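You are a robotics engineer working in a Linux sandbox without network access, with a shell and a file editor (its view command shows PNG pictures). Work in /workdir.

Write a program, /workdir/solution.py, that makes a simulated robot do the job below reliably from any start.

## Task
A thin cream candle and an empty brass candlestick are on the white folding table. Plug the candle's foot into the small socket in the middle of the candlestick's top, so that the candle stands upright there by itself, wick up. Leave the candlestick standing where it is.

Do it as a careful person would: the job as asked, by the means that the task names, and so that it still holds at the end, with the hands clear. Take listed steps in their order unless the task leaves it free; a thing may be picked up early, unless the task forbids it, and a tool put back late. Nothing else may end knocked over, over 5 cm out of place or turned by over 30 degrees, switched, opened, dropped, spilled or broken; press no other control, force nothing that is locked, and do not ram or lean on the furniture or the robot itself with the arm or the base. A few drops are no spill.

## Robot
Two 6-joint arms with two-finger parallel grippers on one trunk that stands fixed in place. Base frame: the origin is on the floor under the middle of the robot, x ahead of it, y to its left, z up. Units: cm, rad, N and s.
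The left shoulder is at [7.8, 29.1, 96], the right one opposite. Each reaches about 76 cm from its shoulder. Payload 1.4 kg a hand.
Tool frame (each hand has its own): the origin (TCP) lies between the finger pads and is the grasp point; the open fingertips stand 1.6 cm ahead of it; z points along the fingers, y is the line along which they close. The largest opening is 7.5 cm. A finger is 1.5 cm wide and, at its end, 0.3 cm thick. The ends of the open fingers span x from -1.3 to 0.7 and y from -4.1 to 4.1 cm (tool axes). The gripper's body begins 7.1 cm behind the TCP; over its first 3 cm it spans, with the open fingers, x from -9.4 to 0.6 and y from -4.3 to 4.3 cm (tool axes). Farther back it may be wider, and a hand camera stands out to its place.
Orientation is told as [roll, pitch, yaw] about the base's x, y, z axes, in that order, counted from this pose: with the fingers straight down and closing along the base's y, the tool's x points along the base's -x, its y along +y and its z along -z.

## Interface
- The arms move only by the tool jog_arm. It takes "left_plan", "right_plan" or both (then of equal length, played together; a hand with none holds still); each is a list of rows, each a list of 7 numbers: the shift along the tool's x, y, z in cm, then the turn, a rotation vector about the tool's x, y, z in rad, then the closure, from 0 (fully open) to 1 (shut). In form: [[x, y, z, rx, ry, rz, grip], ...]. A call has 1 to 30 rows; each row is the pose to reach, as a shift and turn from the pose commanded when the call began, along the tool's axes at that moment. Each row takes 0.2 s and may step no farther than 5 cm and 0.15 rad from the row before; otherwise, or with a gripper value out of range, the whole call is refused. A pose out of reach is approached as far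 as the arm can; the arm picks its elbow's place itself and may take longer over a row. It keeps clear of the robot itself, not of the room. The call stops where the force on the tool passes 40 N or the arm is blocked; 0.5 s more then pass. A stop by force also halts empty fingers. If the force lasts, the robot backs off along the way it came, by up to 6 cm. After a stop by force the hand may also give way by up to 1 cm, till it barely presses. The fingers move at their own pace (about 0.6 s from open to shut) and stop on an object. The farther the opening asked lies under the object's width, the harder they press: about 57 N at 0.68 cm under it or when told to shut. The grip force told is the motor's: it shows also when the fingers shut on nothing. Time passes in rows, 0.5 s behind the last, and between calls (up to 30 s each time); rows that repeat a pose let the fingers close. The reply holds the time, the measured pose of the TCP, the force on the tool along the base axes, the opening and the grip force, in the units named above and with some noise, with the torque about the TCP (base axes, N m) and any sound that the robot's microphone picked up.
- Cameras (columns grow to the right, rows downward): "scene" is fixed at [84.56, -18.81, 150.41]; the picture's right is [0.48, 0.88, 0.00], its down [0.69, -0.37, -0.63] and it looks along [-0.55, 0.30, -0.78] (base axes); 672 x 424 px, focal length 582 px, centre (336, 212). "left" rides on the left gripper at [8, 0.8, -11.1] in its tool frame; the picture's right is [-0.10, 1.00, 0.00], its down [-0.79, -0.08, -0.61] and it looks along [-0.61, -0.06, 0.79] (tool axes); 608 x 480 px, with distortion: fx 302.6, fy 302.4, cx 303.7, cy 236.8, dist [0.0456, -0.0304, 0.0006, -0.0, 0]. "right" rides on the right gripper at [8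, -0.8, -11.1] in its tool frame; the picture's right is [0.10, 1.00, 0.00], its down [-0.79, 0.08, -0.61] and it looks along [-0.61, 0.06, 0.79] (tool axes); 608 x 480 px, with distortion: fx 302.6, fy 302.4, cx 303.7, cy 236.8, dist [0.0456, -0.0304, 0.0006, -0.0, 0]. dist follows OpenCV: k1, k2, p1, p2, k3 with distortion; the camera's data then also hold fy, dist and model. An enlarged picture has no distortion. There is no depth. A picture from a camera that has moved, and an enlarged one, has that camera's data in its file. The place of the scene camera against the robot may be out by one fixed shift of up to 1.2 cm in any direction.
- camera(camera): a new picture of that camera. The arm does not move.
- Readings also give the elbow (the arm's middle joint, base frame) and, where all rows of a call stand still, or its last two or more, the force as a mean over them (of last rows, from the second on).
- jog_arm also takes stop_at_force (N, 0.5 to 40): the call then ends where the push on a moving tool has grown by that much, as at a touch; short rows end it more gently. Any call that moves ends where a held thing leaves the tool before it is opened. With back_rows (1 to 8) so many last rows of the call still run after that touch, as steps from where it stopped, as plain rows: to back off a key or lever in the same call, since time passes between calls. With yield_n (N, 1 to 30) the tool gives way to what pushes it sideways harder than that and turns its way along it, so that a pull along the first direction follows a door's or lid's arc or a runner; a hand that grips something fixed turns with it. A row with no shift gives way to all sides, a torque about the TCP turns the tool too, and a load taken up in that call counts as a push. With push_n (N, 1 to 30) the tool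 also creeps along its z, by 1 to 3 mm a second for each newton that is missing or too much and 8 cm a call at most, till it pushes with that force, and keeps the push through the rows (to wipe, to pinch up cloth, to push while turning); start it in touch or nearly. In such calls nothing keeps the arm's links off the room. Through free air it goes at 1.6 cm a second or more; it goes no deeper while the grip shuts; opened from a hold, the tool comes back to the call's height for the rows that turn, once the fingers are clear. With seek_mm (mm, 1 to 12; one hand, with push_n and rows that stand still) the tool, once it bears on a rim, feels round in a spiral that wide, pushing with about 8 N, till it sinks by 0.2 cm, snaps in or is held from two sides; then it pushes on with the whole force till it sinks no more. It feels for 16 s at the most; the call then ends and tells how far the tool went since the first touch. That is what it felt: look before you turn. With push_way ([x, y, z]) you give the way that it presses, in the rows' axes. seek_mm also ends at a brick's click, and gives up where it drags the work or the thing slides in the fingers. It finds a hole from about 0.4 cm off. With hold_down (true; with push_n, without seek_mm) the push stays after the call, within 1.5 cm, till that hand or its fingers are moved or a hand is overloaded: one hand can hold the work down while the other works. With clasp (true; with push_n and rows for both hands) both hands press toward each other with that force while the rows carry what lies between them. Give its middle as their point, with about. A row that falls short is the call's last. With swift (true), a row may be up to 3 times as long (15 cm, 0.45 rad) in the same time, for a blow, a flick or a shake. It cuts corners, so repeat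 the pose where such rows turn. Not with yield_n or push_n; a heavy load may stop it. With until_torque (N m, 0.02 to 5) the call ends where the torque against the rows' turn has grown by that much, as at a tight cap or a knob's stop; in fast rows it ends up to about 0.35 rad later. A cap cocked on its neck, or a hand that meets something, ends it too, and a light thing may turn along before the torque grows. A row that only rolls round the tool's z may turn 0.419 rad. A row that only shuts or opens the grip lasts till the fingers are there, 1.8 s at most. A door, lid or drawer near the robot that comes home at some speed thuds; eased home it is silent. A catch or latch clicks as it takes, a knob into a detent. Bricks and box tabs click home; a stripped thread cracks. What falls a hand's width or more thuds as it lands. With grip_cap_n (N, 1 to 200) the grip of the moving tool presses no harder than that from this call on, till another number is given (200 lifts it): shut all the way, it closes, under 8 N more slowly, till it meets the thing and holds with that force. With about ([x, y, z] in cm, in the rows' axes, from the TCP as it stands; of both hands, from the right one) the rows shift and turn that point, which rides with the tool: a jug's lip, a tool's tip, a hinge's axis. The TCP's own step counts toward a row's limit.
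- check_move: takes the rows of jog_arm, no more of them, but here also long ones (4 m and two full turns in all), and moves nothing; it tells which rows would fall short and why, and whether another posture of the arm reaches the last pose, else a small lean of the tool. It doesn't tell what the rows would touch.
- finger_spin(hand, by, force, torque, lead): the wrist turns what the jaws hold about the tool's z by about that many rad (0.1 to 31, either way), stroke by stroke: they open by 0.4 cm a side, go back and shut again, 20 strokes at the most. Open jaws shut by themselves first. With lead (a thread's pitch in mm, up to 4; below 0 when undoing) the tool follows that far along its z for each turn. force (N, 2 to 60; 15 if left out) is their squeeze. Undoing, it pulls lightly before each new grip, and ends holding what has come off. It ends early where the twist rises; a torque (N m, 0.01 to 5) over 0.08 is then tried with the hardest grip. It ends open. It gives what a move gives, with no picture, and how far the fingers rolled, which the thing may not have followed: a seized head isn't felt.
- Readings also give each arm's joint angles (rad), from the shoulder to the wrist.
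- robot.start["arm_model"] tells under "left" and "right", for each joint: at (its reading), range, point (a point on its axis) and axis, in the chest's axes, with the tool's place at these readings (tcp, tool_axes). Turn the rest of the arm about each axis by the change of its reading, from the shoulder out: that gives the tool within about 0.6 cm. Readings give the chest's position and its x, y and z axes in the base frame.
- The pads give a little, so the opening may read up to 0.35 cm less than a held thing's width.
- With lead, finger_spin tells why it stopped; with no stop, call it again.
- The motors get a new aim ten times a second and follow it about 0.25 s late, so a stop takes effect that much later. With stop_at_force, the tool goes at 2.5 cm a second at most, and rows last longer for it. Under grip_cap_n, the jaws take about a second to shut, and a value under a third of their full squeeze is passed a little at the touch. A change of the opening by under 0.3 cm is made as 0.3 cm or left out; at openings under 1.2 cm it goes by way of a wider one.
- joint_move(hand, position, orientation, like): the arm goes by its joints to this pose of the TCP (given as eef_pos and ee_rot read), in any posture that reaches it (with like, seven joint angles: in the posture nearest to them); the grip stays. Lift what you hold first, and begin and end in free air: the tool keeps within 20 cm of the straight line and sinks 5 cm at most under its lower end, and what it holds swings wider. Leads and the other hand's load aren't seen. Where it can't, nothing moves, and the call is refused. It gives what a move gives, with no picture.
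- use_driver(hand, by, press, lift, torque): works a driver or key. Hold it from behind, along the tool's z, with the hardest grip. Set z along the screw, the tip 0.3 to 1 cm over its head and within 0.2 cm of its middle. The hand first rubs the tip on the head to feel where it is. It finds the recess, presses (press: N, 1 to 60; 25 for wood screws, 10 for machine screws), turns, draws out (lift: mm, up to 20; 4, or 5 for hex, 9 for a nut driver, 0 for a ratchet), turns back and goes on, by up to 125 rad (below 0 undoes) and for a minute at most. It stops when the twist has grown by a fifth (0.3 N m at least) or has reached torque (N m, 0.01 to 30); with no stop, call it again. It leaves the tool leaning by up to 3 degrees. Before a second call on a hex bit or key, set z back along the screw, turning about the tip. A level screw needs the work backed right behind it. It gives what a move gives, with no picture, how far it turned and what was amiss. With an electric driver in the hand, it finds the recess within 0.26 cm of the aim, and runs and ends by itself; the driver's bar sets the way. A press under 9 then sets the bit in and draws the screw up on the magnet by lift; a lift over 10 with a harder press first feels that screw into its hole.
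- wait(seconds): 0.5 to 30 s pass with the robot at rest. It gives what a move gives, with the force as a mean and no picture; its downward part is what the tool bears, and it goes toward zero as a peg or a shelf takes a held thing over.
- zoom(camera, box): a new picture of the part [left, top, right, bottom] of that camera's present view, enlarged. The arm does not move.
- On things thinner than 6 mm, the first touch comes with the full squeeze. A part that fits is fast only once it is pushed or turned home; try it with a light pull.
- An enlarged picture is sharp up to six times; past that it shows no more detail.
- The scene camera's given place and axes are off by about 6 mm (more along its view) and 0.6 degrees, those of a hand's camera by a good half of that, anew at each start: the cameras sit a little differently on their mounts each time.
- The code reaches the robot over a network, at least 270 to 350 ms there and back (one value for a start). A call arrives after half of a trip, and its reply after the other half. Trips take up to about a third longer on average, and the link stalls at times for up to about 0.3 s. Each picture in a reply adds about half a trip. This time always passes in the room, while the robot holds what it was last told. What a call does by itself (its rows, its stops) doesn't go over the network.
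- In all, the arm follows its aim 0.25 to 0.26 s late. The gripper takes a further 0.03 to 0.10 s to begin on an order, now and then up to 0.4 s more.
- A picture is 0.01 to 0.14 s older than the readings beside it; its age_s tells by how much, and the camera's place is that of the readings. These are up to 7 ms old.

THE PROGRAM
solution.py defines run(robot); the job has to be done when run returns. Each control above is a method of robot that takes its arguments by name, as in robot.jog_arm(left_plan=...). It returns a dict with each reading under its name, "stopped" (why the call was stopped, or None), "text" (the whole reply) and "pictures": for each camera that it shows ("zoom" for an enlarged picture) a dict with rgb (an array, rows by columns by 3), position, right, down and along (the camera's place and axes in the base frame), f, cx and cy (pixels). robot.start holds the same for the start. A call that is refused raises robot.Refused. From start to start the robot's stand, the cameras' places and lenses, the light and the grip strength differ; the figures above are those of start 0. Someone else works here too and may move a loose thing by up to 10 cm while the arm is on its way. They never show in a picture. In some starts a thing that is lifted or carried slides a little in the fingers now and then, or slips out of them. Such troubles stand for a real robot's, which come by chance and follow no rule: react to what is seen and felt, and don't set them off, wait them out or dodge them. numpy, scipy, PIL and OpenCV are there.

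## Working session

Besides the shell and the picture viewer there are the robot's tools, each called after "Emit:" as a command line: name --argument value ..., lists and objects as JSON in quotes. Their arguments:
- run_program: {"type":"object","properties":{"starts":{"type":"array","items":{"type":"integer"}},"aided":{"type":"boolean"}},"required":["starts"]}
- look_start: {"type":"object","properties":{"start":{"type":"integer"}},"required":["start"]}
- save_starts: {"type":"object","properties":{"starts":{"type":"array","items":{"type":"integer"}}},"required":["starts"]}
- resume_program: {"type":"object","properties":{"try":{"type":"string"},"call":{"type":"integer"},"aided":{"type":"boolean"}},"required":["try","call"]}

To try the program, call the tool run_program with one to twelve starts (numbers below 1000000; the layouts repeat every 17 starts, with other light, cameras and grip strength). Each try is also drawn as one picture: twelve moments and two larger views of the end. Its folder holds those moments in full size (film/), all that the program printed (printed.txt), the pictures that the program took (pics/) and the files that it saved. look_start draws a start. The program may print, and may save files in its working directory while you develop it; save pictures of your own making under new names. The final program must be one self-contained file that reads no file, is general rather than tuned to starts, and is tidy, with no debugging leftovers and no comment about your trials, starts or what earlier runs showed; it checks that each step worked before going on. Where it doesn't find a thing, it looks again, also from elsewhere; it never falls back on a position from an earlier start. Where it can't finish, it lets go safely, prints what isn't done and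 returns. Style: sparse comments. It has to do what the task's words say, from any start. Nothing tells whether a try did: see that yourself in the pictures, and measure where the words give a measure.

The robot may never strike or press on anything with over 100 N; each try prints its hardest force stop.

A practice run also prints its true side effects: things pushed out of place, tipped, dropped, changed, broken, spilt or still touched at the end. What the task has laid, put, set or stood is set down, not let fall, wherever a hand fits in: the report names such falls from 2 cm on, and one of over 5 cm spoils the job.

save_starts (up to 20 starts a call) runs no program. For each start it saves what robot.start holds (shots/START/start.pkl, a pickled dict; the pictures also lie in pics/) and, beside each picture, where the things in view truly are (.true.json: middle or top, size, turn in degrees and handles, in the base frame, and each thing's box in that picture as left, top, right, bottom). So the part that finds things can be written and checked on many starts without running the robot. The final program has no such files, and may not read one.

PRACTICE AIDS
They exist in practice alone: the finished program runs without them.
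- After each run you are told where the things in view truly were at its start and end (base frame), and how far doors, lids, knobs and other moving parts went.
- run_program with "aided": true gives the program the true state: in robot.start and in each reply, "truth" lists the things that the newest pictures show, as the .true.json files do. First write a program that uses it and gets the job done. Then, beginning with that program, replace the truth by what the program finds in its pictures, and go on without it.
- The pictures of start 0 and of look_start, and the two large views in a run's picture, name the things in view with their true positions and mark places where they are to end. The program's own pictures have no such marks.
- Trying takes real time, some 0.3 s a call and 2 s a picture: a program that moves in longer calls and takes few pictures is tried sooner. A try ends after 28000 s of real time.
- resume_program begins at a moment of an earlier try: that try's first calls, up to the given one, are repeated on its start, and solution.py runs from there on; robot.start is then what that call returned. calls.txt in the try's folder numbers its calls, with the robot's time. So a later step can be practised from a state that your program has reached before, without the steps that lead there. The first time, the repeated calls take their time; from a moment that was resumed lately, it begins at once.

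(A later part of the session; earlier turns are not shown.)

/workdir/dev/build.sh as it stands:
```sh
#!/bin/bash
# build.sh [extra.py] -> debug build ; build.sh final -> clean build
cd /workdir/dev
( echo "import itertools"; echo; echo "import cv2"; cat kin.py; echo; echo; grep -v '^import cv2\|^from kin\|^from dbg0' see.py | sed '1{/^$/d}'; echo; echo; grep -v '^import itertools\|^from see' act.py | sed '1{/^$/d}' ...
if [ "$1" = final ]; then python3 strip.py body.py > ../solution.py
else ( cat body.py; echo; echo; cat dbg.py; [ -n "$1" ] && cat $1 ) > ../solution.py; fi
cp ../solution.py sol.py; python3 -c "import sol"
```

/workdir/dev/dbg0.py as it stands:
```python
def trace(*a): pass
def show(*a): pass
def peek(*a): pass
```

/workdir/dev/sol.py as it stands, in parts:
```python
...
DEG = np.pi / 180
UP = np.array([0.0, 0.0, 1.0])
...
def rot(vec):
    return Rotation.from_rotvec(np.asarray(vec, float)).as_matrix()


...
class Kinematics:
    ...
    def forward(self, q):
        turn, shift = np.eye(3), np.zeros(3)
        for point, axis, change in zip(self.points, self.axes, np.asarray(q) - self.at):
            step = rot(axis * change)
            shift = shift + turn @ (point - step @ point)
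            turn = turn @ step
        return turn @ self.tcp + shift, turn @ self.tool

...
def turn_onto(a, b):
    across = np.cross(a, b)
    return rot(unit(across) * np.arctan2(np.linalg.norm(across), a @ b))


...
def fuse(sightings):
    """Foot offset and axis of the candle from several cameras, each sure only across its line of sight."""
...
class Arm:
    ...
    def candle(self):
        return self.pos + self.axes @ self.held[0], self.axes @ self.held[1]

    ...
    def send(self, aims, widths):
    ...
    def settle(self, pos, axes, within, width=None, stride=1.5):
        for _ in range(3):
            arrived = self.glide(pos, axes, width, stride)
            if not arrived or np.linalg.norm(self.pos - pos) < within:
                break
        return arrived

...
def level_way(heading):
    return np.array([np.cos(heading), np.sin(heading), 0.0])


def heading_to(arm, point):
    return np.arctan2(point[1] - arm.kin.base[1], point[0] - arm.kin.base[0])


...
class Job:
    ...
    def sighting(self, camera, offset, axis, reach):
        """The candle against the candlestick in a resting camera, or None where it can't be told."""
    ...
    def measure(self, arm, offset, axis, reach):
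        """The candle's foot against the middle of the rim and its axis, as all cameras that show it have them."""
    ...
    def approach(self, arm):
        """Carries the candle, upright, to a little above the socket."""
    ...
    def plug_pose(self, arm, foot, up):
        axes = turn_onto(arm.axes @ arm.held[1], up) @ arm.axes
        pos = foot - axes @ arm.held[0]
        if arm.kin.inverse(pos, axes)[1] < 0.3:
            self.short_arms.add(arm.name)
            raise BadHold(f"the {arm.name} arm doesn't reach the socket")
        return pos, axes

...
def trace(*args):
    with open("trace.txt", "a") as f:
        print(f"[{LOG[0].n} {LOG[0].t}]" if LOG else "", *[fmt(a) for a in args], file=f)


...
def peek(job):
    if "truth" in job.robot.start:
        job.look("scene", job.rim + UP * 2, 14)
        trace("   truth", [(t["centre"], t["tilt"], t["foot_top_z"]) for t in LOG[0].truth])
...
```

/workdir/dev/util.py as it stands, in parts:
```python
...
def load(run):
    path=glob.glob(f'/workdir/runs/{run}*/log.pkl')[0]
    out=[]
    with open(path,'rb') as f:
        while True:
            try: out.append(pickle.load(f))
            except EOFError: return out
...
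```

```bash
cd /workdir/dev; cat see.py
```

```text
import cv2
from kin import *
from dbg0 import *

TABLE_Z = 76.0
WICK_MARK = 0.16
RADIUS, LENGTH = 1.0, 9.5
STICK_HEIGHT, SOCKET_DEPTH = 14.7, 2.15
# Profiles as (radius, height); the candle's origin is its foot, the candlestick's the middle of its rim.
CANDLE = np.array([(0, 0), (0.84, 0), (0.99, 0.15), (0.99, 9.35), (0.84, 9.5), (0, 9.5)])
CANDLE_TOP = np.vstack([(0.99, 3.0), CANDLE[3:]])
STICK = np.array([(0, 0), (3.47, 0), (3.47, 0.8), (0.85, 2.05), (1.34, 6.0), (0.76, 10.03),
                  (1.75, 12.53), (1.36, 12.53), (1.36, 14.7), (0, 14.7)]) - (0, STICK_HEIGHT)


def rows_unit(v):
    return v / np.maximum(np.linalg.norm(v, axis=-1, keepdims=True), 1e-9)


def turn_onto(a, b):
    across = np.cross(a, b)
    return rot(unit(across) * np.arctan2(np.linalg.norm(across), a @ b))


def blur(image, sigma):
    return cv2.GaussianBlur(image.astype(np.float32), (0, 0), sigma)


def ramp(values, low, high):
    return np.clip((values - low) / (high - low), 0, 1).astype(np.float32)


def sample(image, uv):
    flat = np.asarray(uv, np.float32).reshape(-1, uv.shape[-2], 2)
    out = cv2.remap(image, flat[..., 0], flat[..., 1], cv2.INTER_LINEAR, borderMode=cv2.BORDER_REPLICATE)
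    return out.reshape(uv.shape[:-1] + image.shape[2:])


class Lens:
    def __init__(self, picture):
        self.pos = np.array(picture["position"], float)
        axes = np.array([picture["right"], picture["down"], picture["along"]], float).T
        self.axes = Rotation.from_matrix(axes).as_matrix()
        self.f = np.array([picture["f"], picture.get("fy", picture["f"])])
        self.centre = np.array([picture["cx"], picture["cy"]]) - 0.5
        self.dist = np.array(picture.get("dist", np.zeros(5)), float)
        self.size = np.array(np.shape(picture["rgb"])[1::-1])

    def project(self, points):
        local = (np.asarray(points) - self.pos) @ self.axes
        xy = local[..., :2] / np.maximum(local[..., 2:], 0.1)
        r2 = np.minimum((xy ** 2).sum(-1, keepdims=True), 2.0)
        return xy * (1 + self.dist[0] * r2 + self.dist[1] * r2 ** 2) * self.f + self.centre

    def shows(self, uv, margin=3):
        return ((uv >= margin) & (uv <= self.size - 1 - margin)).all(-1)

    def scale(self, point):
        return self.f[0] / max((point - self.pos) @ self.axes[:, 2], 1.0)


class View(Lens):
    """A picture with its colour classes, taken against the white that it shows."""

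    def __init__(self, picture):
        super().__init__(picture)
        rgb = blur(np.asarray(picture["rgb"]), 0.8)
        pale = (rgb.min(2) > 0.68 * rgb.max(2)) & (rgb.mean(2) > 90)
        rgb = rgb / (np.median(rgb[pale], axis=0) if pale.sum() > 500 else 180.0)
        r, g, b = np.moveaxis(rgb, 2, 0)
        self.light = rgb.mean(2).astype(np.float32)
        self.tone = np.dstack([self.light, 2.5 * (g - b), 1.5 * (r - g)]).astype(np.float32)
        red, yellow = np.log((r + 0.05) / (g + 0.05)), np.log((g + 0.05) / (b + 0.05))
        self.brass = ramp(yellow - 0.8 * red, 0.17, 0.4)
        self.pale = ramp(np.abs(red + yellow), 0.42, 0.3) * ramp(self.light, 0.35, 0.5)
        self.warmth = (yellow - 0.4 * red).astype(np.float32)
        self.floor = ramp(red, 0.15, 0.25) * ramp(self.light, 0.3, 0.4) * (1 - self.brass)
        self.cream = ramp(blur(self.warmth, 1.0), 0.015, 0.055) * self.pale


def outline(profile, origin, axis, eye, gap):
    """Points of a turned shape's silhouette and their outward normals."""
    height = (eye - origin) @ axis
    front = unit(eye - origin - height * axis)
    away = (eye - origin) @ front
    r, h = profile.T
    dr, dh = np.diff(r), np.diff(h)
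    marks = []
    for i in range(len(dr)):
        count = int(np.hypot(dr[i], dh[i]) / gap)
        if dh[i] > 0 and count:
            cos = (r[i] - dr[i] * (h[i] - height) / dh[i]) / away
            if abs(cos) < 1:
                marks += [(i, (k + 0.5) / count, side * np.arccos(cos), 0) for k in range(count) for side in (1, -1)]
        if i and dr[i - 1] * dh[i] > dh[i - 1] * dr[i]:
            angles = np.linspace(-np.pi, np.pi, int(2 * np.pi * r[i] / gap), endpoint=False)
            facing = [dh[j] * (away * np.cos(angles) - r[i]) - dr[j] * (height - h[i]) for j in (i - 1, i)]
            marks += [(i, 0, angle, 1) for angle in angles[facing[0] * facing[1] < 0]]
    i, part, angle, ring = np.array(marks).T[:, :, None]
    i = i.astype(int)
    radial = np.cos(angle) * front + np.sin(angle) * np.cross(axis, front)
    points = origin + radial * (r[i] + part * dr[i]) + axis * (h[i] + part * dh[i])
    rays = rows_unit(points - eye)
    normals = rows_unit(np.cross(np.where(ring > 0, np.cross(axis, radial), radial * dr[i] + axis * dh[i]), rays))
    faces = [rows_unit(radial * dh[j] - axis * dr[j]) for j in (i, i - 1)]
    normals *= np.sign((normals * (faces[0] + ring * faces[1])).sum(1, keepdims=True))
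    probes = (points + 0.08 * normals - origin)[:, None] + rays[:, None] * np.linspace(-12, 12, 97)[:, None]
    level = probes @ axis
    solid = np.interp(level, h + 1e-6 * np.arange(len(h)), r, left=0, right=0)
    free = ((probes ** 2).sum(-1) - level ** 2 >= solid ** 2).all(1)
    return points[free], normals[free]


def flat_outline(view, points, normals):
    uv = view.project(points)
    return uv, rows_unit(view.project(points + 0.01 * normals) - uv)


def match(view, profile, guesses, reach, turn, sizes):
    """Best placing of the silhouette near the guesses: shifted by `reach` cm, turned and resized in the picture."""
    brass = profile is STICK
    middle = guesses[0][0] + guesses[0][1] * (0 if brass else 4)
    shrink = min(1.0, (10 if brass else 14) / view.scale(middle))
    pixel = shrink * view.scale(middle)
    tone, area = (cv2.resize(m, None, fx=shrink, fy=shrink, interpolation=cv2.INTER_AREA)
                  for m in (view.tone, view.brass if brass else view.cream))
    gx, gy = (cv2.Sobel(blur(tone, 0.6), cv2.CV_32F, *d) / 8 for d in ((1, 0), (0, 1)))
    span = int(reach * pixel) + 1
    pad = 2 * span + 1
    edge_maps = []
    for angle in np.arange(8) * np.pi / 8:
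        across = np.linalg.norm(gx * np.cos(angle) + gy * np.sin(angle), axis=2)
        along = np.linalg.norm(gy * np.cos(angle) - gx * np.sin(angle), axis=2)
        edge = blur(np.maximum(across - along, 0) / (across + 0.02), 0.6)
        edge_maps.append(np.pad(edge * (0.5 if brass else 1.0), pad, constant_values=0.15))
    inner, outer = np.pad(0.5 * area, pad, constant_values=0.25), np.pad(-0.5 * area, pad)
    limit = np.array(area.shape[::-1]) + span

    def add(total, maps, spots):
        for image, (u, v) in zip(maps, np.clip(np.rint(spots), -span - 1, limit).astype(int) + pad):
            total += image[v - span:v + span + 1, u - span:u + span + 1]

    grid = np.arange(-span, span + 1) / span
    off_centre = 0.03 * (grid[:, None] ** 2 + grid ** 2)
    best = (-np.inf,)
    for origin, axis in guesses:
        points, normals = outline(profile, origin, axis, view.pos, 0.35)
        sight = unit(middle - view.pos)
        for angle in np.linspace(-turn, turn, 2 * int(np.ceil(turn / 0.035)) + 1):
            spin = rot(sight * angle)
            for size in sizes:
                centre = view.pos + (middle - view.pos) / size
                uv, n = flat_outline(view, centre + (points - middle) @ spin.T, normals @ spin.T)
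                uv = (uv + 0.5) * shrink - 0.5
                bins = np.rint(np.arctan2(n[:, 1], n[:, 0]) * 8 / np.pi).astype(int) % 8
                total = np.zeros((pad, pad), np.float32)
                add(total, [edge_maps[b] for b in bins], uv)
                add(total, [inner] * len(uv), uv - n * max(1.5, 0.25 * pixel))
                add(total, [outer] * len(uv), uv + n * max(1.5, 0.25 * pixel))
                total = total / len(uv) - off_centre
                v, u = np.unravel_index(total.argmax(), total.shape)
                if total[v, u] > best[0]:
                    shift = view.axes[:, :2] @ (u - span, v - span) / (pixel * size)
                    best = (total[v, u], centre + shift + spin @ (origin - middle), spin @ axis)
    return best[1:]


def find_edges(view, uv, n, width, brass_depth):
    """The strongest edge along each normal: its offset in pixels and its strength."""
    steps = np.arange(-width - 1, width + 1.01, 0.5)
    lines = uv[:, None] + n[:, None] * steps[:, None]
    spread = [lines + k * (n[:, ::-1] * (1, -1))[:, None] for k in (-3, -1.5, 0, 1.5, 3)]
    tone = np.mean([sample(view.tone, s) for s in spread], 0)
    strength = np.linalg.norm(tone[:, 2:] - tone[:, :-2], axis=2)
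    if brass_depth:
        drop = sample(view.brass, lines - brass_depth * n[:, None]) - sample(view.brass, lines + 3 * n[:, None])
        strength *= 0.05 + ramp(drop[:, 1:-1], 0.0, 0.6)
    rows = np.arange(len(uv))
    peak = (strength * np.exp(-0.4 * (steps[1:-1] / width) ** 2))[:, 1:-1].argmax(1) + 1
    a, b, c = (strength[rows, peak + k] for k in (-1, 0, 1))
    offset = steps[peak + 1] + 0.5 * np.clip(0.5 * (a - c) / np.minimum(a - 2 * b + c, -1e-6), -1, 1)
    return offset, b * (b >= np.maximum(a, c) * 0.98)


class Fit:
    """A shape's pose in one picture, refined on its edges, with the share of the outline that was met."""

    def __init__(self, view, profile, origin, axis, tilt_slack=0.15):
        self.view, self.origin, self.axis = view, origin, axis
        brass = profile is STICK
        scale = view.scale(origin)
        across = np.linalg.svd(axis[None])[2][1:]
        prior = np.array([1 / 2.0] * 3 + [1 / tilt_slack] * 2) ** 2
        moved = np.zeros(5)
        self.met = self.level = self.side = np.zeros(0)
        for width in (0.3 * scale, 0.2 * scale, 0.1 * scale, 0, 0):
            width = max(np.rint(width), 2.5)
            points, normals = outline(profile, self.origin, self.axis, view.pos, min(0.14, 8 / scale))
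            uv, n = flat_outline(view, points, normals)
            seen = view.shows(uv, 5)
            if seen.sum() < 12:
                self.met = self.level = self.side = np.zeros(0)
                return
            points, normals, uv, n = points[seen], normals[seen], uv[seen], n[seen]
            offset, strength = find_edges(view, uv, n, width, brass * max(3, 0.25 * scale))
            motions = list(np.eye(3)) + [np.cross(a, points - self.origin) for a in across]
            jac = np.array([((view.project(points + 1e-3 * m) - uv) * n).sum(1) / 1e-3 for m in motions]).T
            trust = ramp(strength, 0.0, 0.08 if brass else 0.025)
            step = np.zeros(5)
            for spread in np.geomspace(width / 2, max(0.5, width / 8), 8):
                weight = 0.5 * trust / (1 + ((offset - jac @ step) / spread) ** 2) ** 2
                normal = jac.T @ (jac * weight[:, None]) + np.diag(prior)
                step = np.linalg.solve(normal, jac.T @ (weight * offset) - prior * moved)
            moved += step
            self.level = (points - self.origin) @ self.axis
            self.origin, self.axis = self.origin + step[:3], rot(step[3:] @ across) @ self.axis
        self.met = (np.abs(offset - jac @ step) < max(1.0, (0.06 if brass else 0.035) * scale)) & (trust > 0.35)
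        self.side = normals @ unit(np.cross(self.axis, self.origin - view.pos))
        self.colour = sample(view.brass if brass else view.cream, (uv - n * max(2, 0.3 * scale))[None])[0]

    def share(self, low=-np.inf, high=np.inf, part="sides"):
        """Met share of the outline between two heights: of the worse long side, or of the end."""
        band = (self.level >= low) & (self.level <= high)
        groups = [abs(self.side) < 0.85] if part == "end" else [self.side > 0.85, self.side < -0.85]
        return min(self.met[band & g].mean() if (band & g).sum() >= 4 else 0.0 for g in groups)

    def tint(self, low=-np.inf, high=np.inf):
        band = (self.level >= low) & (self.level <= high)
        return self.colour[band].mean() if band.any() else 0.0


def fit_stick(view, top, axis=UP, reach=3.0, turn=0.12, sizes=(0.92, 1.0, 1.08), tilt_slack=0.1):
    return Fit(view, STICK, *match(view, STICK, [(top, axis)], reach, turn, sizes), tilt_slack)


def fit_candle(view, guesses, reach=2.0, turn=0.1, sizes=(0.93, 1.0, 1.07), tilt_slack=0.15, profile=CANDLE):
    return Fit(view, profile, *match(view, profile, guesses, reach, turn, sizes), tilt_slack)


def is_stick(fit):
    return fit.share() > 0.5 and fit.tint() > 0.5 and fit.axis[2] > np.cos(12 * DEG)


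def is_candle(fit):
    ends = fit.share(high=1, part="end"), fit.share(low=LENGTH - 1, part="end")
    return fit.share() > 0.6 and fit.tint() > 0.5 and max(ends) > 0.5


def shows_foot(fit):
    return fit.share(high=3) > 0.55 and fit.share(high=1, part="end") > 0.45 and fit.tint(high=3) > 0.35


def shows_top(fit):
    return fit.share(low=LENGTH - 3) > 0.55 and fit.share(low=LENGTH - 1, part="end") > 0.45 and fit.tint(low=LENGTH - 3) > 0.35


def table_grid(step, z):
    x, y = np.meshgrid(np.arange(30, 100, step), np.arange(-45, 45, step), indexing="ij")
    return np.dstack([x, y, np.full_like(x, z)])


def peaks(score, count, apart, floor):
    score = score.copy()
    for _ in range(count):
        i, j = np.unravel_index(score.argmax(), score.shape)
        if score[i, j] < floor:
            return
        yield i, j
        score[max(0, i - apart):i + apart, max(0, j - apart):j + apart] = -np.inf


def stick_candidates(view):
    """Rim positions at which the picture has a brass column with nothing like it to either side."""
    found = []
    for drop in (0.0, -3.0, 3.0):
        tops = table_grid(0.6, TABLE_Z + STICK_HEIGHT + drop)
        side = rows_unit(np.cross(tops - view.pos, UP))
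        score = np.zeros(tops.shape[:2])
        levels = (-0.5, -1.5, -2.5, -3.5, -5.5, -7, -8.5, -10, -11.5, -14)
        for level in levels:
            radius = np.interp(level, STICK[:, 1], STICK[:, 0])
            spots = [view.project(tops + UP * level + side * k) for k in (-radius / 2, radius / 2, -radius - 1.2, radius + 1.2)]
            a, b, c, d = (sample(view.brass, s) * view.shows(s) for s in spots)
            score += ((a + b) - (c + d)) / (2 * len(levels))
        found += [(score[p] - 0.01 * abs(drop), tops[p]) for p in peaks(score, 2, 10, 0.35)]
    return [top for _, top in sorted(found, key=lambda f: -f[0])[:3]]


def candle_candidates(view):
    """(foot, axis) of cream bars lying on the white table; which end is which is still open."""
    step = 0.25
    grid = table_grid(step, TABLE_Z + RADIUS)
    uv = view.project(grid)
    pale = sample(view.pale, uv) * view.shows(uv)
    warmth = sample(view.warmth, uv)
    around = blur(warmth * pale, 16) / (blur(pale, 16) + 1e-3)
    cream = np.clip((warmth - around) / 0.05, -0.3, 1) * pale
    i, j = np.meshgrid(*[np.arange(-30, 31) * step] * 2, indexing="ij")
    scores = []
    angles = np.arange(18) * np.pi / 18
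    for angle in angles:
        u, v = i * np.cos(angle) + j * np.sin(angle), j * np.cos(angle) - i * np.sin(angle)
        parts = [(abs(u) < 4.3) & (abs(v) < 0.7), (abs(u) < 4.3) & (abs(v - 2.6) < 0.6), (abs(u) < 4.3) & (abs(v + 2.6) < 0.6),
                 (abs(abs(u) - 6.3) < 0.8) & (abs(v) < 0.7)]
        bar, left, right, ends = (cv2.filter2D(cream, -1, (p / p.sum()).astype(np.float32)) for p in parts)
        scores.append(bar - np.maximum(np.maximum(left, right), 0) - 0.5 * np.maximum(ends, 0))
    scores = np.array(scores)
    found = []
    for p in peaks(scores.max(0) * ramp(blur(pale, 16), 0.25, 0.5), 3, 20, 0.25):
        angle = angles[scores[:, p[0], p[1]].argmax()]
        axis = np.array([np.cos(angle), np.sin(angle), 0.0])
        found.append((grid[p] - axis * LENGTH / 2, axis))
    return found


def end_marks(fit):
    """For the candle's top and its foot: how plainly a thin dark wick sticks out, and whether the end is seen to be bare."""
    view = fit.view
    scale = view.scale(fit.origin)
    size = 2 * int(0.2 * scale) + 3
    closed = cv2.morphologyEx(view.light, cv2.MORPH_CLOSE, np.ones((size, size), np.uint8))
    thin_dark = (closed - view.light) / (closed + 0.1)
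    wick, bare = [], []
    for end, out in ((fit.origin + fit.axis * LENGTH, fit.axis), (fit.origin, -fit.axis)):
        sight = unit(end - view.pos)
        side = unit(np.cross(out, sight))
        spots = end + out * np.linspace(0.15, 0.85, 8)[:, None, None] + side * np.linspace(-0.25, 0.25, 11)[:, None]
        uv = view.project(spots)
        wick.append(np.sort((sample(thin_dark, uv) * view.shows(uv)).max(1))[-2])
        in_sight = scale > 14 and out @ sight < 0.3 and view.shows(uv).all() and sample(view.pale, uv).mean() > 0.9
        bare.append(in_sight and wick[-1] < WICK_MARK / 2)
    return wick, bare


def wick_sign(fit):
    """+1 if the wick is at the end the fit's axis points to, -1 if at the other, 0 if the picture doesn't tell."""
    wick, bare = end_marks(fit)
    if max(wick) > max(WICK_MARK, 2.5 * min(wick)):
        return 1 if wick[0] > wick[1] else -1
    return int(bare[1]) - int(bare[0])


def relate(candle, stick):
    """Foot offset, axis, line of sight and distance, counted from the candlestick's rim and its upright."""
    upright = turn_onto(stick.axis, UP)
    sight = stick.origin - stick.view.pos
    return upright @ (candle.origin - stick.origin), upright @ candle.axis, upright @ unit(sight), np.linalg.norm(sight)


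def fuse(sightings):
    """Foot offset and axis of the candle from several cameras, each sure only across its line of sight."""
    weights, tilt_weights = [], []
    for offset, axis, sight, distance in sightings:
        across = 0.015 + 0.0004 * distance + 0.015 * np.linalg.norm(offset)
        weights.append(np.linalg.inv(across ** 2 * np.eye(3) + (0.15 + 0.03 * distance) ** 2 * np.outer(sight, sight)))
        level = unit(sight[:2])
        tilt_weights.append(np.linalg.inv((0.5 * DEG) ** 2 * np.eye(2) + (5 * DEG) ** 2 * np.outer(level, level)))
    offset = np.linalg.solve(sum(weights), sum(w @ s[0] for w, s in zip(weights, sightings)))
    tilt = np.linalg.solve(sum(tilt_weights), sum(w @ s[1][:2] for w, s in zip(tilt_weights, sightings)))
    misfit = max(np.sqrt((s[0] - offset) @ w @ (s[0] - offset)) for w, s in zip(weights, sightings))
    doubt = np.sqrt(np.linalg.eigvalsh(np.linalg.inv(sum(weights))[:2, :2])[-1])
    return offset, unit([*tilt, np.sqrt(max(1 - tilt @ tilt, 0.01))]), misfit, doubt


def depth_in_socket(stick):
    """How deep a candle that stands upright on the candlestick is set, by the height of its top; None if there is none."""
    view = stick.view
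    candle = fit_candle(view, [(stick.origin - stick.axis * SOCKET_DEPTH / 2, stick.axis)], 2.0, 0.07, (0.95, 1.0, 1.05), 0.04, CANDLE_TOP)
    show(candle, CANDLE_TOP, "top")
    if not shows_top(candle):
        return None
    upright = turn_onto(stick.axis, UP)
    eye = upright @ (view.pos - stick.origin)
    ray = upright @ (candle.origin + candle.axis * LENGTH - view.pos)
    top = eye - ray * (eye[:2] @ ray[:2]) / (ray[:2] @ ray[:2])
    trace("   top", view.camera, top, end_marks(candle)[0])
    return LENGTH - top[2] if np.linalg.norm(top[:2]) < 0.8 else None
```

```bash
cd /workdir/dev; cat dbg.py x5.py x6.py; ls /workdir /workdir/tries 2>/dev/null | head -60
```

```text
import pickle
np.set_printoptions(precision=2, suppress=True, linewidth=200)
LOG = []


class Logged:
    def __init__(self, robot):
        self._r = robot
        self.start, self.Refused = robot.start, robot.Refused
        self.n, self.t, self.truth = 0, 0, None
        LOG.append(self)
        self._save("start", {}, robot.start)

    def _save(self, name, kw, reply):
        self.t = reply.get("t", self.t)
        if reply.get("pictures"):
            self.truth = reply.get("truth")
        with open("log.pkl", "ab") as f:
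            pickle.dump((name, kw, reply), f)

    def __getattr__(self, name):
        def call(**kw):
            reply = getattr(self._r, name)(**kw)
            self.n += 1
            self._save(name, kw, reply)
            return reply
        return call


def fmt(a):
    if isinstance(a, (float, np.floating)):
        return f"{a:.2f}"
    if isinstance(a, (tuple, list)):
        return "(" + " ".join(fmt(x) for x in a) + ")"
    return str(a)


def trace(*args):
    with open("trace.txt", "a") as f:
        print(f"[{LOG[0].n} {LOG[0].t}]" if LOG else "", *[fmt(a) for a in args], file=f)


def show(fit, profile, label):
    name = "stick" if profile is STICK else "candle"
    text = f"{label} {name} {fit.view.camera} s{fit.share():.2f} t{fit.tint():.2f}"
    if profile is not STICK:
        text += f" low{fit.share(high=3):.2f} top{fit.share(low=6.5):.2f} e{fit.share(high=1, part='end'):.1f}/{fit.share(low=8.5, part='end'):.1f}"
    else:
        text += f" cup{fit.share(-2.1):.2f}"
    trace("      fit", text, fit.origin, np.degrees(fit.axis))
    with open("fits.pkl", "ab") as f:
        pickle.dump((LOG[0].n, text, fit.view.project(outline(profile, fit.origin, fit.axis, fit.view.pos, 0.2)[0])), f)


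def peek(job):
    if "truth" in job.robot.start:
        job.look("scene", job.rim + UP * 2, 14)
        trace("   truth", [(t["centre"], t["tilt"], t["foot_top_z"]) for t in LOG[0].truth])
def ramp_rows(shift, n):
    return np.linspace(0, 1, n + 1)[1:, None] * shift

def servo(arm, rim, up, tries=12, low=0.6):
    for _ in range(tries):
        foot, axis = arm.candle()
        error = rim - foot
        aside, gap = np.linalg.norm(error[:2]), -error[2]
        if aside < 0.08 and gap < low or gap < low - 0.35:
            return
        drop = np.clip(0.4 * (gap - low + 0.2), 0.0, 0.3)
        turn = np.cross(axis, up)
        arm.nudge([np.array([*(0.6 * error[:2]), -drop])], 0.5 * turn * (np.linalg.norm(turn) > 0.015 and gap > 0.7))

def sweep(arm, rim, up, out, side, B, log):
    servo(arm, rim - 0.12 * out, up)
    log.append(B @ (arm.candle()[0] - rim))
    arm.nudge(ramp_rows(-UP * (max(log[-1][2], 0) + 0.2), 3))
    log.append(B @ (arm.candle()[0] - rim))
    for k in range(7):
        if log[-1][2] < -0.45:
            return True
        t = np.arange(1, 13) / 12
        want = -0.12 + 0.04 * k
        arm.nudge(0.45 * np.sin(2 * np.pi * t)[:, None] * side + t[:, None] * (-UP * 0.25 + out * np.clip(0.6 * (want - log[-1][0]), -0.1, 0.1)))
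        log.append(B @ (arm.candle()[0] - rim))
    return log[-1][2] < -0.45

def lean(arm, rim, up, out, side, B, log):
    servo(arm, rim - 0.35 * side - 0.08 * out, up, low=0.8)
    log.append(B @ (arm.candle()[0] - rim))
    for _ in range(3):
        arm.nudge(ramp_rows(-UP * (max(log[-1][2], 0) + 0.3), 3))
        log.append(B @ (arm.candle()[0] - rim))
        if log[-1][2] < 0.15:
            break
    for k in range(4):
        if log[-1][2] < -0.4:
            break
        arm.nudge(ramp_rows(-UP * 0.3 + side * 0.3 + out * np.clip(-0.6 * log[-1][0], -0.1, 0.1), 4))
        log.append(B @ (arm.candle()[0] - rim))
    return log[-1][2] < -0.4

def plug(self, arm):
    self.approach(arm)
    rim, up, reach = self.rim, UP, 3.0
    def update(rim, up, reach):
        foot, read_axis = arm.candle()
        offset, axis, misfit, doubt = self.measure(arm, foot - rim, turn_onto(up, UP) @ read_axis, reach)
        foot, read_axis = arm.candle()
        trace("RIM", foot - offset)
        return foot - offset, turn_onto(axis, turn_onto(UP, axis).T @ axis) @ read_axis
    rim, up = update(rim, up, 3.0)
    out = level_way(heading_to(arm, rim)); side = np.cross(UP, out); B = np.array([out, side, UP])
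    for way, b in itertools.product((sweep, lean), ((0, 0), (0.1, 0), (-0.1, 0), (0, 0.15), (0, -0.15), (0, 0))):
        bias = b[0] * out + b[1] * side
        tilt = rot(-out * 11 * DEG * (way is lean))
        arm.settle(*self.plug_pose(arm, rim + UP * 1.5 - 0.35 * side * (way is lean), tilt @ up), 0.5, stride=0.6)
        if arm.candle()[0][2] - rim[2] > 0.6:
            rim, new_up = update(rim, up, 1.0)
            up = new_up if way is sweep else up
        log = []
        ok = way(arm, rim + bias, tilt @ up, out, side, B, log)
        trace("RESULT", way.__name__, b, "IN " if ok else "out", *log)
        peek(self)
        arm.lift_foot(rim[2] + 0.9)
    peek(self)
    raise SystemExit
Job.plug = plug
def plug(self, arm):
    self.approach(arm)
    out = level_way(heading_to(arm, self.rim)); side = np.cross(UP, out); B = np.array([out, side, UP])
    arm.glide(arm.pos + UP * 1.0)
    q0, a0, f0 = arm.q.copy(), arm.aim.copy(), arm.candle()[0]
    f = lambda v: " ".join(f"{x * 1000:4.0f}" for x in v)
    for joint, step, counts in ((3, 0.008, (10, -10, 6)), (2, 0.007, (-8, 8)), (4, 0.005, (6, -10, 6)), (0, 0.0015, (5, -8, 5)), (1, -0.006, (7, -9))):
        for count in counts:
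            for _ in range(abs(count)):
                aim = arm.aim.copy()
                aim[joint] += step * np.sign(count)
                arm.send([aim], [0])
                trace("J", joint + 1, "cmd", f(arm.aim - q0), "| q", f(arm.q - q0), B @ (arm.candle()[0] - f0))
    raise SystemExit
Job.plug = plug
/workdir:
dev
pics
runs
shots
solution.py
start0
```

```bash
cd /workdir/runs; ls | tail -12; grep ' J ' 014_start3/trace.txt | cut -c1-130 | awk 'NR<=28 || NR>=80'; cat ../dev/util.py | head -30
```

```text
009_start3
010_start2
010_start3
011_start2
011_start3
012_start1
012_start2
012_start3
013_start1
013_start2
013_start3
014_start3
[26 44.4] J 4 cmd   -2  -13  -21    5   -3   -5 | q   -2    2   -5    3   -3   -2 [ 0.03 -0.07  0.04]
[27 45.4] J 4 cmd   -2  -13  -21   13   -3   -5 | q   -1    1  -15   20   -1   -1 [-0.06 -0.08  0.14]
[28 46.4] J 4 cmd   -2  -13  -21   21   -3   -5 | q   -1    2  -16   23   -3   -1 [-0.08 -0.04  0.11]
[29 47.4] J 4 cmd   -2  -13  -21   29   -3   -5 | q   -2    4  -21   36   -4   -3 [-0.19 -0.12 -0.1 ]
[30 48.4] J 4 cmd   -2  -13  -21   37   -3   -5 | q   -2    5  -30   50   -4   -3 [-0.25 -0.12 -0.06]
[31 49.4] J 4 cmd   -2  -13  -21   45   -3   -5 | q   -1    3  -29   54   -1   -3 [-0.32 -0.06 -0.06]
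[32 50.5] J 4 cmd   -2  -13  -21   53   -3   -5 | q   -2    1  -26   57   -4   -4 [-0.41 -0.13 -0.2 ]
[33 51.5] J 4 cmd   -2  -13  -21   61   -3   -5 | q   -1    5  -33   79   -3   -3 [-0.62 -0.07 -0.6 ]
[34 52.5] J 4 cmd   -2  -13  -21   69   -3   -5 | q   -3   -2  -23   75   -4   -3 [-0.71 -0.14 -0.54]
[35 53.5] J 4 cmd   -2  -13  -21   77   -3   -5 | q   -3    2  -21   82   -6   -3 [-0.84 -0.15 -1.03]
[36 54.5] J 4 cmd   -2  -13  -21   69   -3   -5 | q   -2    1  -20   78   -3   -3 [-0.8  -0.1  -0.91]
[37 55.5] J 4 cmd   -2  -13  -21   61   -3   -5 | q   -2    1  -20   78   -3   -3 [-0.79 -0.09 -0.93]
[38 56.5] J 4 cmd   -2  -13  -21   53   -3   -5 | q   -2    1  -17   68   -5   -4 [-0.68 -0.06 -0.78]
[39 57.5] J 4 cmd   -2  -13  -21   45   -3   -5 | q   -0   -1  -13   56   -3   -3 [-0.57  0.01 -0.6 ]
[40 58.5] J 4 cmd   -2  -13  -21   37   -3   -5 | q   -1   -0  -14   48   -4   -3 [-0.44 -0.04 -0.4 ]
[41 59.5] J 4 cmd   -2  -13  -21   29   -3   -5 | q   -1   -1  -16   40   -4   -3 [-0.31  0.   -0.08]
[42 60.5] J 4 cmd   -2  -13  -21   21   -3   -5 | q    1   -2  -11   24   -1   -2 [-0.17  0.06  0.06]
[43 61.5] J 4 cmd   -2  -13  -21   13   -3   -5 | q   -0   -0  -10   22   -2   -3 [-0.15 -0.01 -0.02]
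[44 62.5] J 4 cmd   -2  -13  -21    5   -3   -5 | q   -1   -4   -3    7   -3   -2 [-0.04 -0.06  0.28]
[45 63.5] J 4 cmd   -2  -13  -21   -3   -3   -5 | q   -2   -2   -7   -3   -4   -3 [ 0.15 -0.08  0.55]
[46 64.5] J 4 cmd   -2  -13  -21    5   -3   -5 | q   -1   -4   -2   -1   -3   -3 [ 0.05 -0.07  0.41]
[47 65.5] J 4 cmd   -2  -13  -21   13   -3   -5 | q   -1   -5    2   10   -1   -3 [-0.15 -0.05  0.04]
[48 66.5] J 4 cmd   -2  -13  -21   21   -3   -5 | q   -1   -7    4   11   -2   -3 [-0.18 -0.03  0.09]
[49 67.5] J 4 cmd   -2  -13  -21   29   -3   -5 | q   -1   -3   -4   23   -3   -4 [-0.25 -0.03 -0.12]
[50 68.5] J 4 cmd   -2  -13  -21   37   -3   -5 | q   -2   -6    5   25   -4   -3 [-0.4  -0.13 -0.39]
[51 69.5] J 4 cmd   -2  -13  -21   45   -3   -5 | q   -1   -4   -0   43   -2   -4 [-0.57 -0.04 -0.67]
[52 70.7] J 3 cmd   -2  -13  -28   45   -3   -5 | q   -1   -5  -13   51   -3   -3 [-0.49 -0.02 -0.22]
[53 71.7] J 3 cmd   -2  -13  -35   45   -3   -5 | q   -1   -6   -8   38   -4   -4 [-0.39 -0.01 -0.07]
[105 124.3] J 1 cmd   -2  -13  -21   45    7   -5 | q   -3  -10  -28   61    8   -4 [-0.42 -0.38  0.6 ]
[106 125.3] J 1 cmd   -1  -13  -21   45    7   -5 | q   -1   -9  -34   64    7   -4 [-0.37 -0.26  0.8 ]
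[107 126.3] J 1 cmd    1  -13  -21   45    7   -5 | q   -1  -13  -25   56    7   -3 [-0.39 -0.26  0.79]
[108 127.5] J 2 cmd    1  -19  -21   45    7   -5 | q   -1  -15  -17   48   10   -4 [-0.39 -0.28  0.74]
[109 128.5] J 2 cmd    1  -25  -21   45    7   -5 | q   -1   -9  -29   61   10   -4 [-0.4  -0.26  0.63]
[110 129.5] J 2 cmd    1  -31  -21   45    7   -5 | q   -1  -14  -16   47    9   -3 [-0.38 -0.27  0.7 ]
[111 130.5] J 2 cmd    1  -37  -21   45    7   -5 | q   -1  -15  -18   49    8   -3 [-0.39 -0.22  0.77]
[112 131.5] J 2 cmd    1  -43  -21   45    7   -5 | q    1  -19  -14   57   10   -4 [-0.54 -0.18  0.73]
[113 132.5] J 2 cmd    1  -49  -21   45    7   -5 | q    0  -21  -21   59   10   -3 [-0.46 -0.17  1.14]
[114 133.5] J 2 cmd    1  -55  -21   45    7   -5 | q    1  -40  -11   51   11   -4 [-0.49 -0.17  2.21]
[115 134.5] J 2 cmd    1  -49  -21   45    7   -5 | q    1  -36  -18   59   11   -3 [-0.5  -0.13  2.09]
[116 135.5] J 2 cmd    1  -43  -21   45    7   -5 | q    2  -37  -16   55   11   -3 [-0.48 -0.12  2.16]
[117 136.5] J 2 cmd    1  -37  -21   45    7   -5 | q    2  -38   -8   47   10   -4 [-0.47 -0.08  2.01]
[118 137.5] J 2 cmd    1  -31  -21   45    7   -5 | q    2  -37   -9   46   10   -2 [-0.45 -0.07  2.03]
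[119 138.5] J 2 cmd    1  -25  -21   45    7   -5 | q    1  -35  -15   54   10   -3 [-0.47 -0.14  1.96]
[120 139.5] J 2 cmd    1  -19  -21   45    7   -5 | q    1  -33  -16   51    9   -3 [-0.42 -0.14  1.97]
[121 140.5] J 2 cmd    1  -13  -21   45    7   -5 | q    0  -36   -0   39   10   -4 [-0.48 -0.18  1.68]
[122 141.5] J 2 cmd    1   -7  -21   45    7   -5 | q    1  -31   -1   42   10   -3 [-0.51 -0.11  1.28]
[123 142.6] J 2 cmd    1   -1  -21   45    7   -5 | q    1  -29    9   30   10   -3 [-0.48 -0.16  0.93]
import pickle, numpy as np, cv2, glob
def load(run):
    path=glob.glob(f'/workdir/runs/{run}*/log.pkl')[0]
    out=[]
    with open(path,'rb') as f:
        while True:
            try: out.append(pickle.load(f))
            except EOFError: return out
def pics(run):
    return [(i,n if n!='zoom' else kw['camera']+'Z',p,r) for i,(c,kw,r) in enumerate(load(run)) for n,p in (r.get('pictures') or {}).items()]
def sheet(ims,path,cols=3,scale=1.0,labels=None):
    H=max(i.shape[0] for i in ims);W=max(i.shape[1] for i in ims)
    rows=(len(ims)+cols-1)//cols
    out=np.zeros((rows*H,cols*W,3),np.uint8)
    for k,i in enumerate(ims):
        if i.ndim==2: i=np.dstack([i]*3)
        i=np.ascontiguousarray(np.clip(i,0,255).astype(np.uint8)[:,:,::-1])
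        if labels: cv2.putText(i,str(labels[k]),(4,int(16/scale)),0,0.55/scale,(0,160,0),int(np.ceil(1.5/scale)))
        out[k//cols*H:k//cols*H+i.shape[0],k%cols*W:k%cols*W+i.shape[1]]=i
    if scale!=1: out=cv2.resize(out,None,fx=scale,fy=scale,interpolation=cv2.INTER_AREA)
    cv2.imwrite('/workdir/pics/'+path,out)
```

```bash
cd /workdir/dev; python3 - <<'E'
from util import *
np.set_printoptions(precision=3,suppress=True,linewidth=200)
L=load('014_start3')
q0=None
for i in list(range(25,52))+list(range(104,124)):
    c,kw,r=L[i]
    q=np.array(r['right_joint angles'])
    if q0 is None: q0=q;p0=np.array(r['right_eef_pos']);print(q0,p0,r.keys())
    print(i,np.rint((q-q0)*1000).astype(int),np.array(r['right_eef_pos'])-p0,r['right_ee_rot'],np.array(r['right_elbow']))
print(L[30][2]['text'])
E
```

```text
[ 0.62   1.079  0.     0.782 -0.103  1.567 -0.003] [65.6  12.55 98.44] dict_keys(['stopped', 'text', 't', 'left_eef_pos', 'left_ee_rot', 'left_force', 'left_torque', 'left_opening', 'left_gripper_force', 'left_joint angles', 'left_elbow', 'right_eef_pos', 'right_ee_rot', 'right_force', 'right_torque', 'right_opening', 'right_gripper_force', 'right_joint angles', 'right_elbow', "right joints allow a turn about the tool's z of", 'chest position', 'chest axes', 'truth', 'pictures'])
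25 [0 0 0 0 0 0 0] [0. 0. 0.] [-0.016, -1.384, 0.637] [ 26.6  -15.3  108.51]
26 [-2 -2  0  0  2  0 -2] [ 0.06 -0.04  0.04] [-0.021, -1.384, 0.644] [ 26.59 -15.39 108.5 ]
27 [ -2   0   0 -14  21   0  -2] [ 0.02 -0.08  0.15] [-0.019, -1.377, 0.64] [ 26.59 -15.39 108.5 ]
28 [  0   0   0 -12  21   0  -2] [-0.01 -0.06  0.12] [-0.019, -1.375, 0.642] [ 26.61 -15.3  108.5 ]
29 [ -2   1   0 -16  35   0  -2] [-0.02 -0.15 -0.08] [-0.023, -1.365, 0.646] [ 26.61 -15.3  108.5 ]
30 [ -2   1   0 -25  47   0  -4] [-0.05 -0.17 -0.04] [-0.025, -1.359, 0.648] [ 26.59 -15.29 108.41]
31 [  0   1   0 -26  52   0  -2] [-0.13 -0.15 -0.04] [-0.025, -1.356, 0.647] [ 26.59 -15.29 108.41]
32 [ -2   0   0 -23  56   0  -4] [-0.14 -0.25 -0.17] [-0.026, -1.351, 0.649] [ 26.6  -15.4  108.49]
33 [ -2   1   0 -26  75   0  -4] [-0.28 -0.28 -0.56] [-0.021, -1.333, 0.644] [ 26.61 -15.29 108.41]
34 [ -2  -2   0 -19  72  -1  -4] [-0.31 -0.38 -0.5 ] [-0.021, -1.333, 0.644] [ 26.61 -15.39 108.5 ]
35 [ -2   0   0 -18  80  -1  -2] [-0.37 -0.44 -0.98] [-0.018, -1.321, 0.642] [ 26.61 -15.39 108.5 ]
36 [ -2  -2   0 -14  75  -1  -4] [-0.38 -0.38 -0.86] [-0.021, -1.325, 0.644] [ 26.61 -15.39 108.5 ]
37 [ -2  -2   0 -16  75  -1  -4] [-0.38 -0.37 -0.88] [-0.021, -1.325, 0.644] [ 26.61 -15.39 108.5 ]
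38 [  0  -2   0 -12  63  -1  -4] [-0.34 -0.3  -0.74] [-0.023, -1.333, 0.648] [ 26.61 -15.39 108.5 ]
39 [  0  -2   0 -12  56   0  -4] [-0.32 -0.21 -0.57] [-0.023, -1.342, 0.647] [ 26.6  -15.29 108.51]
40 [  0  -2   0 -11  47   0  -4] [-0.22 -0.19 -0.37] [-0.024, -1.351, 0.648] [ 26.6  -15.4  108.51]
41 [  0  -2   0 -14  40   0  -4] [-0.17 -0.11 -0.06] [-0.024, -1.361, 0.649] [ 26.51 -15.31 108.51]
42 [ 1 -6  0 -4 21  0 -2] [-0.13 -0.01  0.07] [-0.026, -1.372, 0.649] [ 26.49 -15.31 108.59]
43 [ 0 -4  0 -5 21  0 -2] [-0.08 -0.06 -0.01] [-0.026, -1.372, 0.649] [ 26.51 -15.4  108.6 ]
44 [-2 -4  0 -4  9 -1 -2] [ 0.   -0.07  0.28] [-0.026, -1.384, 0.649] [ 26.51 -15.4  108.6 ]
45 [-2 -6  0 -2 -3  0 -2] [ 0.12 -0.01  0.54] [-0.028, -1.396, 0.651] [ 26.51 -15.4  108.6 ]
46 [-2 -7  0  3 -5  0 -2] [ 0.05 -0.04  0.4 ] [-0.028, -1.391, 0.651] [ 26.51 -15.4  108.6 ]
47 [ 0 -6  0  0 12  0 -4] [-0.08 -0.1   0.05] [-0.032, -1.377, 0.654] [ 26.51 -15.4  108.6 ]
48 [ 0 -7  0  3  9  0 -4] [-0.11 -0.1   0.1 ] [-0.028, -1.377, 0.651] [ 26.51 -15.4  108.6 ]
49 [ 0 -6  0  2 19  0 -4] [-0.13 -0.12 -0.11] [-0.03, -1.368, 0.654] [ 26.51 -15.4  108.6 ]
50 [-2 -6  0  2 28 -1 -4] [-0.17 -0.27 -0.37] [-0.026, -1.36, 0.649] [ 26.51 -15.4  108.6 ]
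51 [ 0 -7  0  3 42  0 -4] [-0.31 -0.25 -0.64] [-0.03, -1.346, 0.653] [ 26.51 -15.4  108.6 ]
104 [ -2 -11   0 -18  58  11  -4] [-0.14 -0.43  0.36] [-0.037, -1.356, 0.649] [ 26.51 -15.4  108.69]
105 [ -2 -11   0 -26  61  13  -4] [-0.05 -0.46  0.62] [-0.04, -1.36, 0.651] [ 26.51 -15.4  108.69]
106 [  0 -11   0 -30  61  13  -4] [-0.09 -0.34  0.82] [-0.04, -1.363, 0.653] [ 26.51 -15.4  108.69]
107 [  0 -14   0 -23  56  13  -4] [-0.11 -0.36  0.81] [-0.038, -1.365, 0.651] [ 26.4  -15.39 108.81]
108 [  0 -16   0 -18  49  13  -4] [-0.11 -0.38  0.75] [-0.045, -1.367, 0.656] [ 26.4  -15.39 108.81]
109 [  0 -13   0 -21  56  13  -4] [-0.11 -0.35  0.65] [-0.042, -1.361, 0.653] [ 26.4  -15.39 108.81]
110 [  0 -16   0 -14  47  13  -4] [-0.11 -0.37  0.71] [-0.04, -1.367, 0.651] [ 26.43 -15.49 108.8 ]
111 [  0 -18   0 -12  47  13  -4] [-0.14 -0.34  0.78] [-0.038, -1.367, 0.651] [ 26.4  -15.51 108.9 ]
112 [  0 -20   0 -14  58  13  -4] [-0.27 -0.37  0.75] [-0.042, -1.36, 0.654] [ 26.4  -15.51 108.9 ]
113 [  0 -23   0 -18  58  13  -4] [-0.23 -0.34  1.15] [-0.039, -1.367, 0.651] [ 26.31 -15.49 109.  ]
114 [  1 -42   0  -5  47  14  -4] [-0.32 -0.39  2.21] [-0.047, -1.384, 0.658] [ 26.09 -15.61 109.42]
115 [  1 -39   0 -14  58  13  -4] [-0.33 -0.36  2.09] [-0.044, -1.379, 0.656] [ 26.09 -15.61 109.42]
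116 [  1 -41   0 -12  52  13  -4] [-0.33 -0.34  2.16] [-0.044, -1.382, 0.656] [ 26.09 -15.61 109.42]
117 [  1 -41   0  -5  45  14  -4] [-0.35 -0.31  2.01] [-0.049, -1.383, 0.662] [ 26.09 -15.61 109.42]
118 [  1 -39   0  -7  45  13  -2] [-0.34 -0.3   2.03] [-0.038, -1.384, 0.651] [ 26.09 -15.61 109.42]
119 [  1 -37   0 -11  51  13  -4] [-0.3  -0.35  1.96] [-0.042, -1.38, 0.654] [ 26.2  -15.6  109.29]
120 [  1 -37   0  -9  47  13  -4] [-0.27 -0.33  1.97] [-0.042, -1.382, 0.655] [ 26.2  -15.6  109.29]
121 [  0 -39   0   3  38  13  -4] [-0.29 -0.39  1.68] [-0.044, -1.381, 0.656] [ 26.19 -15.62 109.4 ]
122 [  1 -34   0   3  38  14  -2] [-0.33 -0.33  1.29] [-0.04, -1.374, 0.653] [ 26.2  -15.51 109.2 ]
123 [  1 -30   0   9  31  13  -2] [-0.28 -0.36  0.94] [-0.039, -1.374, 0.651] [ 26.2  -15.51 109.2 ]
t: 48.4
left_eef_pos: [53.84, 23.19, 95.96]
left_ee_rot: [-0.003, -0.904, -0.681]
left_force: [0.2, -1.8, 1.0]
left_torque: [0.02, 0.07, 0.06]
left_opening: 7.5
left_gripper_force: 0.1
left_joint angles: [0.007, 0.314, 0.0, 1.744, 0.305, 1.054, -0.461]
left_elbow: [16.18, 29.9, 121.08]
right_eef_pos: [65.55, 12.38, 98.4]
right_ee_rot: [-0.025, -1.359, 0.648]
right_force: [-7.5, -5.4, -2.0]
right_torque: [0.1, -0.04, -0.02]
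right_opening: 1.86
right_gripper_force: 54.0
right_joint angles: [0.618, 1.08, 0.0, 0.757, -0.056, 1.567, -0.007]
right_elbow: [26.59, -15.29, 108.41]
right joints allow a turn about the tool's z of: [1.92, -1.92]
chest position: [0.01, 0.0, 96.01]
chest axes: [[1.0, 0.0, 0.0], [0.0, 1.0, 0.0], [0.0, 0.0, 1.0]]
```

```bash
cd /workdir/dev; cat > x7.py <<'E'
def slopes(arm):
    def foot(q):
        p, r = arm.kin.forward(q)
        return p + r @ arm.held[0]
    return np.array([(foot(arm.q + 1e-3 * e) - foot(arm.q)) / 1e-3 for e in np.eye(6)]).T

def trim(arm, spot, within=0.03):
    n = 0
    for n in range(14):
        error = (spot - arm.candle()[0])[:2]
        step = np.linalg.solve(slopes(arm)[:2, 3:5], error)
        step *= np.abs(step) * np.linalg.norm(slopes(arm)[:2, 3:5], axis=0) ** 1 / np.maximum(np.abs(step), 1e-9) > within
        if not step.any():
            break
        aim = arm.aim.copy()
        aim[3:5] += np.clip(0.8 * step + 0.002 * np.sign(step), -0.02, 0.02)
        arm.send([aim], [0])
    return n

def swing(arm, angle, rows=1):
    down = -np.sign(slopes(arm)[2, 1])
    aims = [arm.aim + np.eye(6)[1] * down * angle * (k + 1) / rows for k in range(rows)]
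    arm.send(aims, [0] * rows)

def raise_to(arm, z):
    for _ in range(12):
        if arm.candle()[0][2] >= z:
            return
        swing(arm, -0.010)
    raise SystemExit

def plug(self, arm):
    self.approach(arm)
    state = dict(rim=self.rim, up=UP)
    def update(reach):
        foot, read_axis = arm.candle()
        offset, axis, misfit, doubt = self.measure(arm, foot - state["rim"], turn_onto(state["up"], UP) @ read_axis, reach)
        foot, read_axis = arm.candle()
        state.update(rim=foot - offset, up=turn_onto(axis, read_axis) @ UP)
        return offset, axis
    def landed():
        foot, read_axis = arm.candle()
        s = list(filter(None, (self.sighting(c, foot - state["rim"], turn_onto(state["up"], UP) @ read_axis, 0.6) for c in list(self.seen_rim))))
        return B @ fuse(s)[0] if len(s) == 2 else None
    update(3.0)
    out = level_way(heading_to(arm, state["rim"])); side = np.cross(UP, out); B = np.array([out, side, UP])
    last = None
    for lean, d, e in TRIALS:
        tilt = rot(side * lean * DEG)
        want = -d * out + e * side
        if lean != last:
            arm.settle(*self.plug_pose(arm, state["rim"] + UP * 1.3 + want, tilt @ state["up"]), 0.3, stride=0.6)
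            arm.lead *= 0
        last = lean
        counts = []
        for k in range(6):
            raise_to(arm, state["rim"][2] + 0.8)
            offset, axis = update(1.0)
            drift = slopes(arm)[:, 1] / slopes(arm)[2, 1] * offset[2]
            miss = B @ (offset - drift - want)
            if np.abs(miss[:2]).max() < 0.05:
                break
            if abs(miss[0]) > 0.3:
                arm.settle(*self.plug_pose(arm, state["rim"] + UP * 1.3 + want, tilt @ state["up"]), 0.3, stride=0.6)
            else:
                counts.append(trim(arm, state["rim"] + want + drift))
        rim = state["rim"]
        log = [B @ (arm.candle()[0] - rim)]
        a0, q0 = arm.aim[1], arm.q[1]
        touched = 0
        for k in range(14):
            swing(arm, 0.008)
            log.append(B @ (arm.candle()[0] - rim))
            touched += log[-1][2] < 0.3
            if log[-1][2] < -0.7 or touched >= 4:
                break
        ok = log[-1][2] < -0.5
        trace("RESULT", (lean, d, e), "IN " if ok else "out", counts, np.degrees(B @ axis)[:2], log[0], *[l for l in log[1:] if l[2] < 0.5], "seen", None if ok else landed())
        peek(self)
        raise_to(arm, rim[2] + 0.8)
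    peek(self)
    raise SystemExit
Job.plug = plug
TRIALS = [(0, 0, 0)] * 4 + [(7, 0.05, 0)] * 4 + [(13, 0.12, 0)] * 4
E
./build.sh x7.py
```

```text
(no output)
```

Emit:
run_program --starts '[0,1,3]' --aided true

```text
start 0: the program ran to its end; ended at 1075 s after 965 calls; force stops 0; side effects: candle is still touched; picture: runs/015_start0/film.png
truly, at the start (base frame, cm): wax candle middle [55.0, -5.8, 77.0], turned 0.0 degrees; brass candlestick middle [62.0, 8.0, 83.3], turned 0.0 degrees
truly, at the end (base frame, cm): wax candle middle [61.2, 7.6, 96.7], turned 113.0 degrees; brass candlestick middle [60.2, 7.0, 83.3], turned -2.0 degrees

start 1: the program ran to its end; ended at 969 s after 930 calls; force stops 0; side effects: candle is still touched; picture: runs/015_start1/film.png
truly, at the start (base frame, cm): wax candle middle [60.0, -5.8, 77.0], turned 0.0 degrees; brass candlestick middle [67.0, 8.0, 83.3], turned 0.0 degrees
truly, at the end (base frame, cm): wax candle middle [66.1, 7.7, 96.2], turned 86.0 degrees; brass candlestick middle [65.2, 7.2, 83.3], turned -1.0 degrees

start 3: the program ran to its end; ended at 1106 s after 1077 calls; force stops 0; side effects: candle is still touched; picture: runs/015_start3/film.png
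truly, at the start (base frame, cm): wax candle middle [60.0, -0.8, 77.0], turned 0.0 degrees; brass candlestick middle [67.0, 13.0, 83.3], turned 0.0 degrees
truly, at the end (base frame, cm): wax candle middle [67.2, 12.9, 96.3], turned 42.0 degrees; brass candlestick middle [66.2, 13.1, 83.3], turned 1.0 degrees
Trying again: the right arm doesn't reach the socket
Trying again: can't see the candle in the fingers
```

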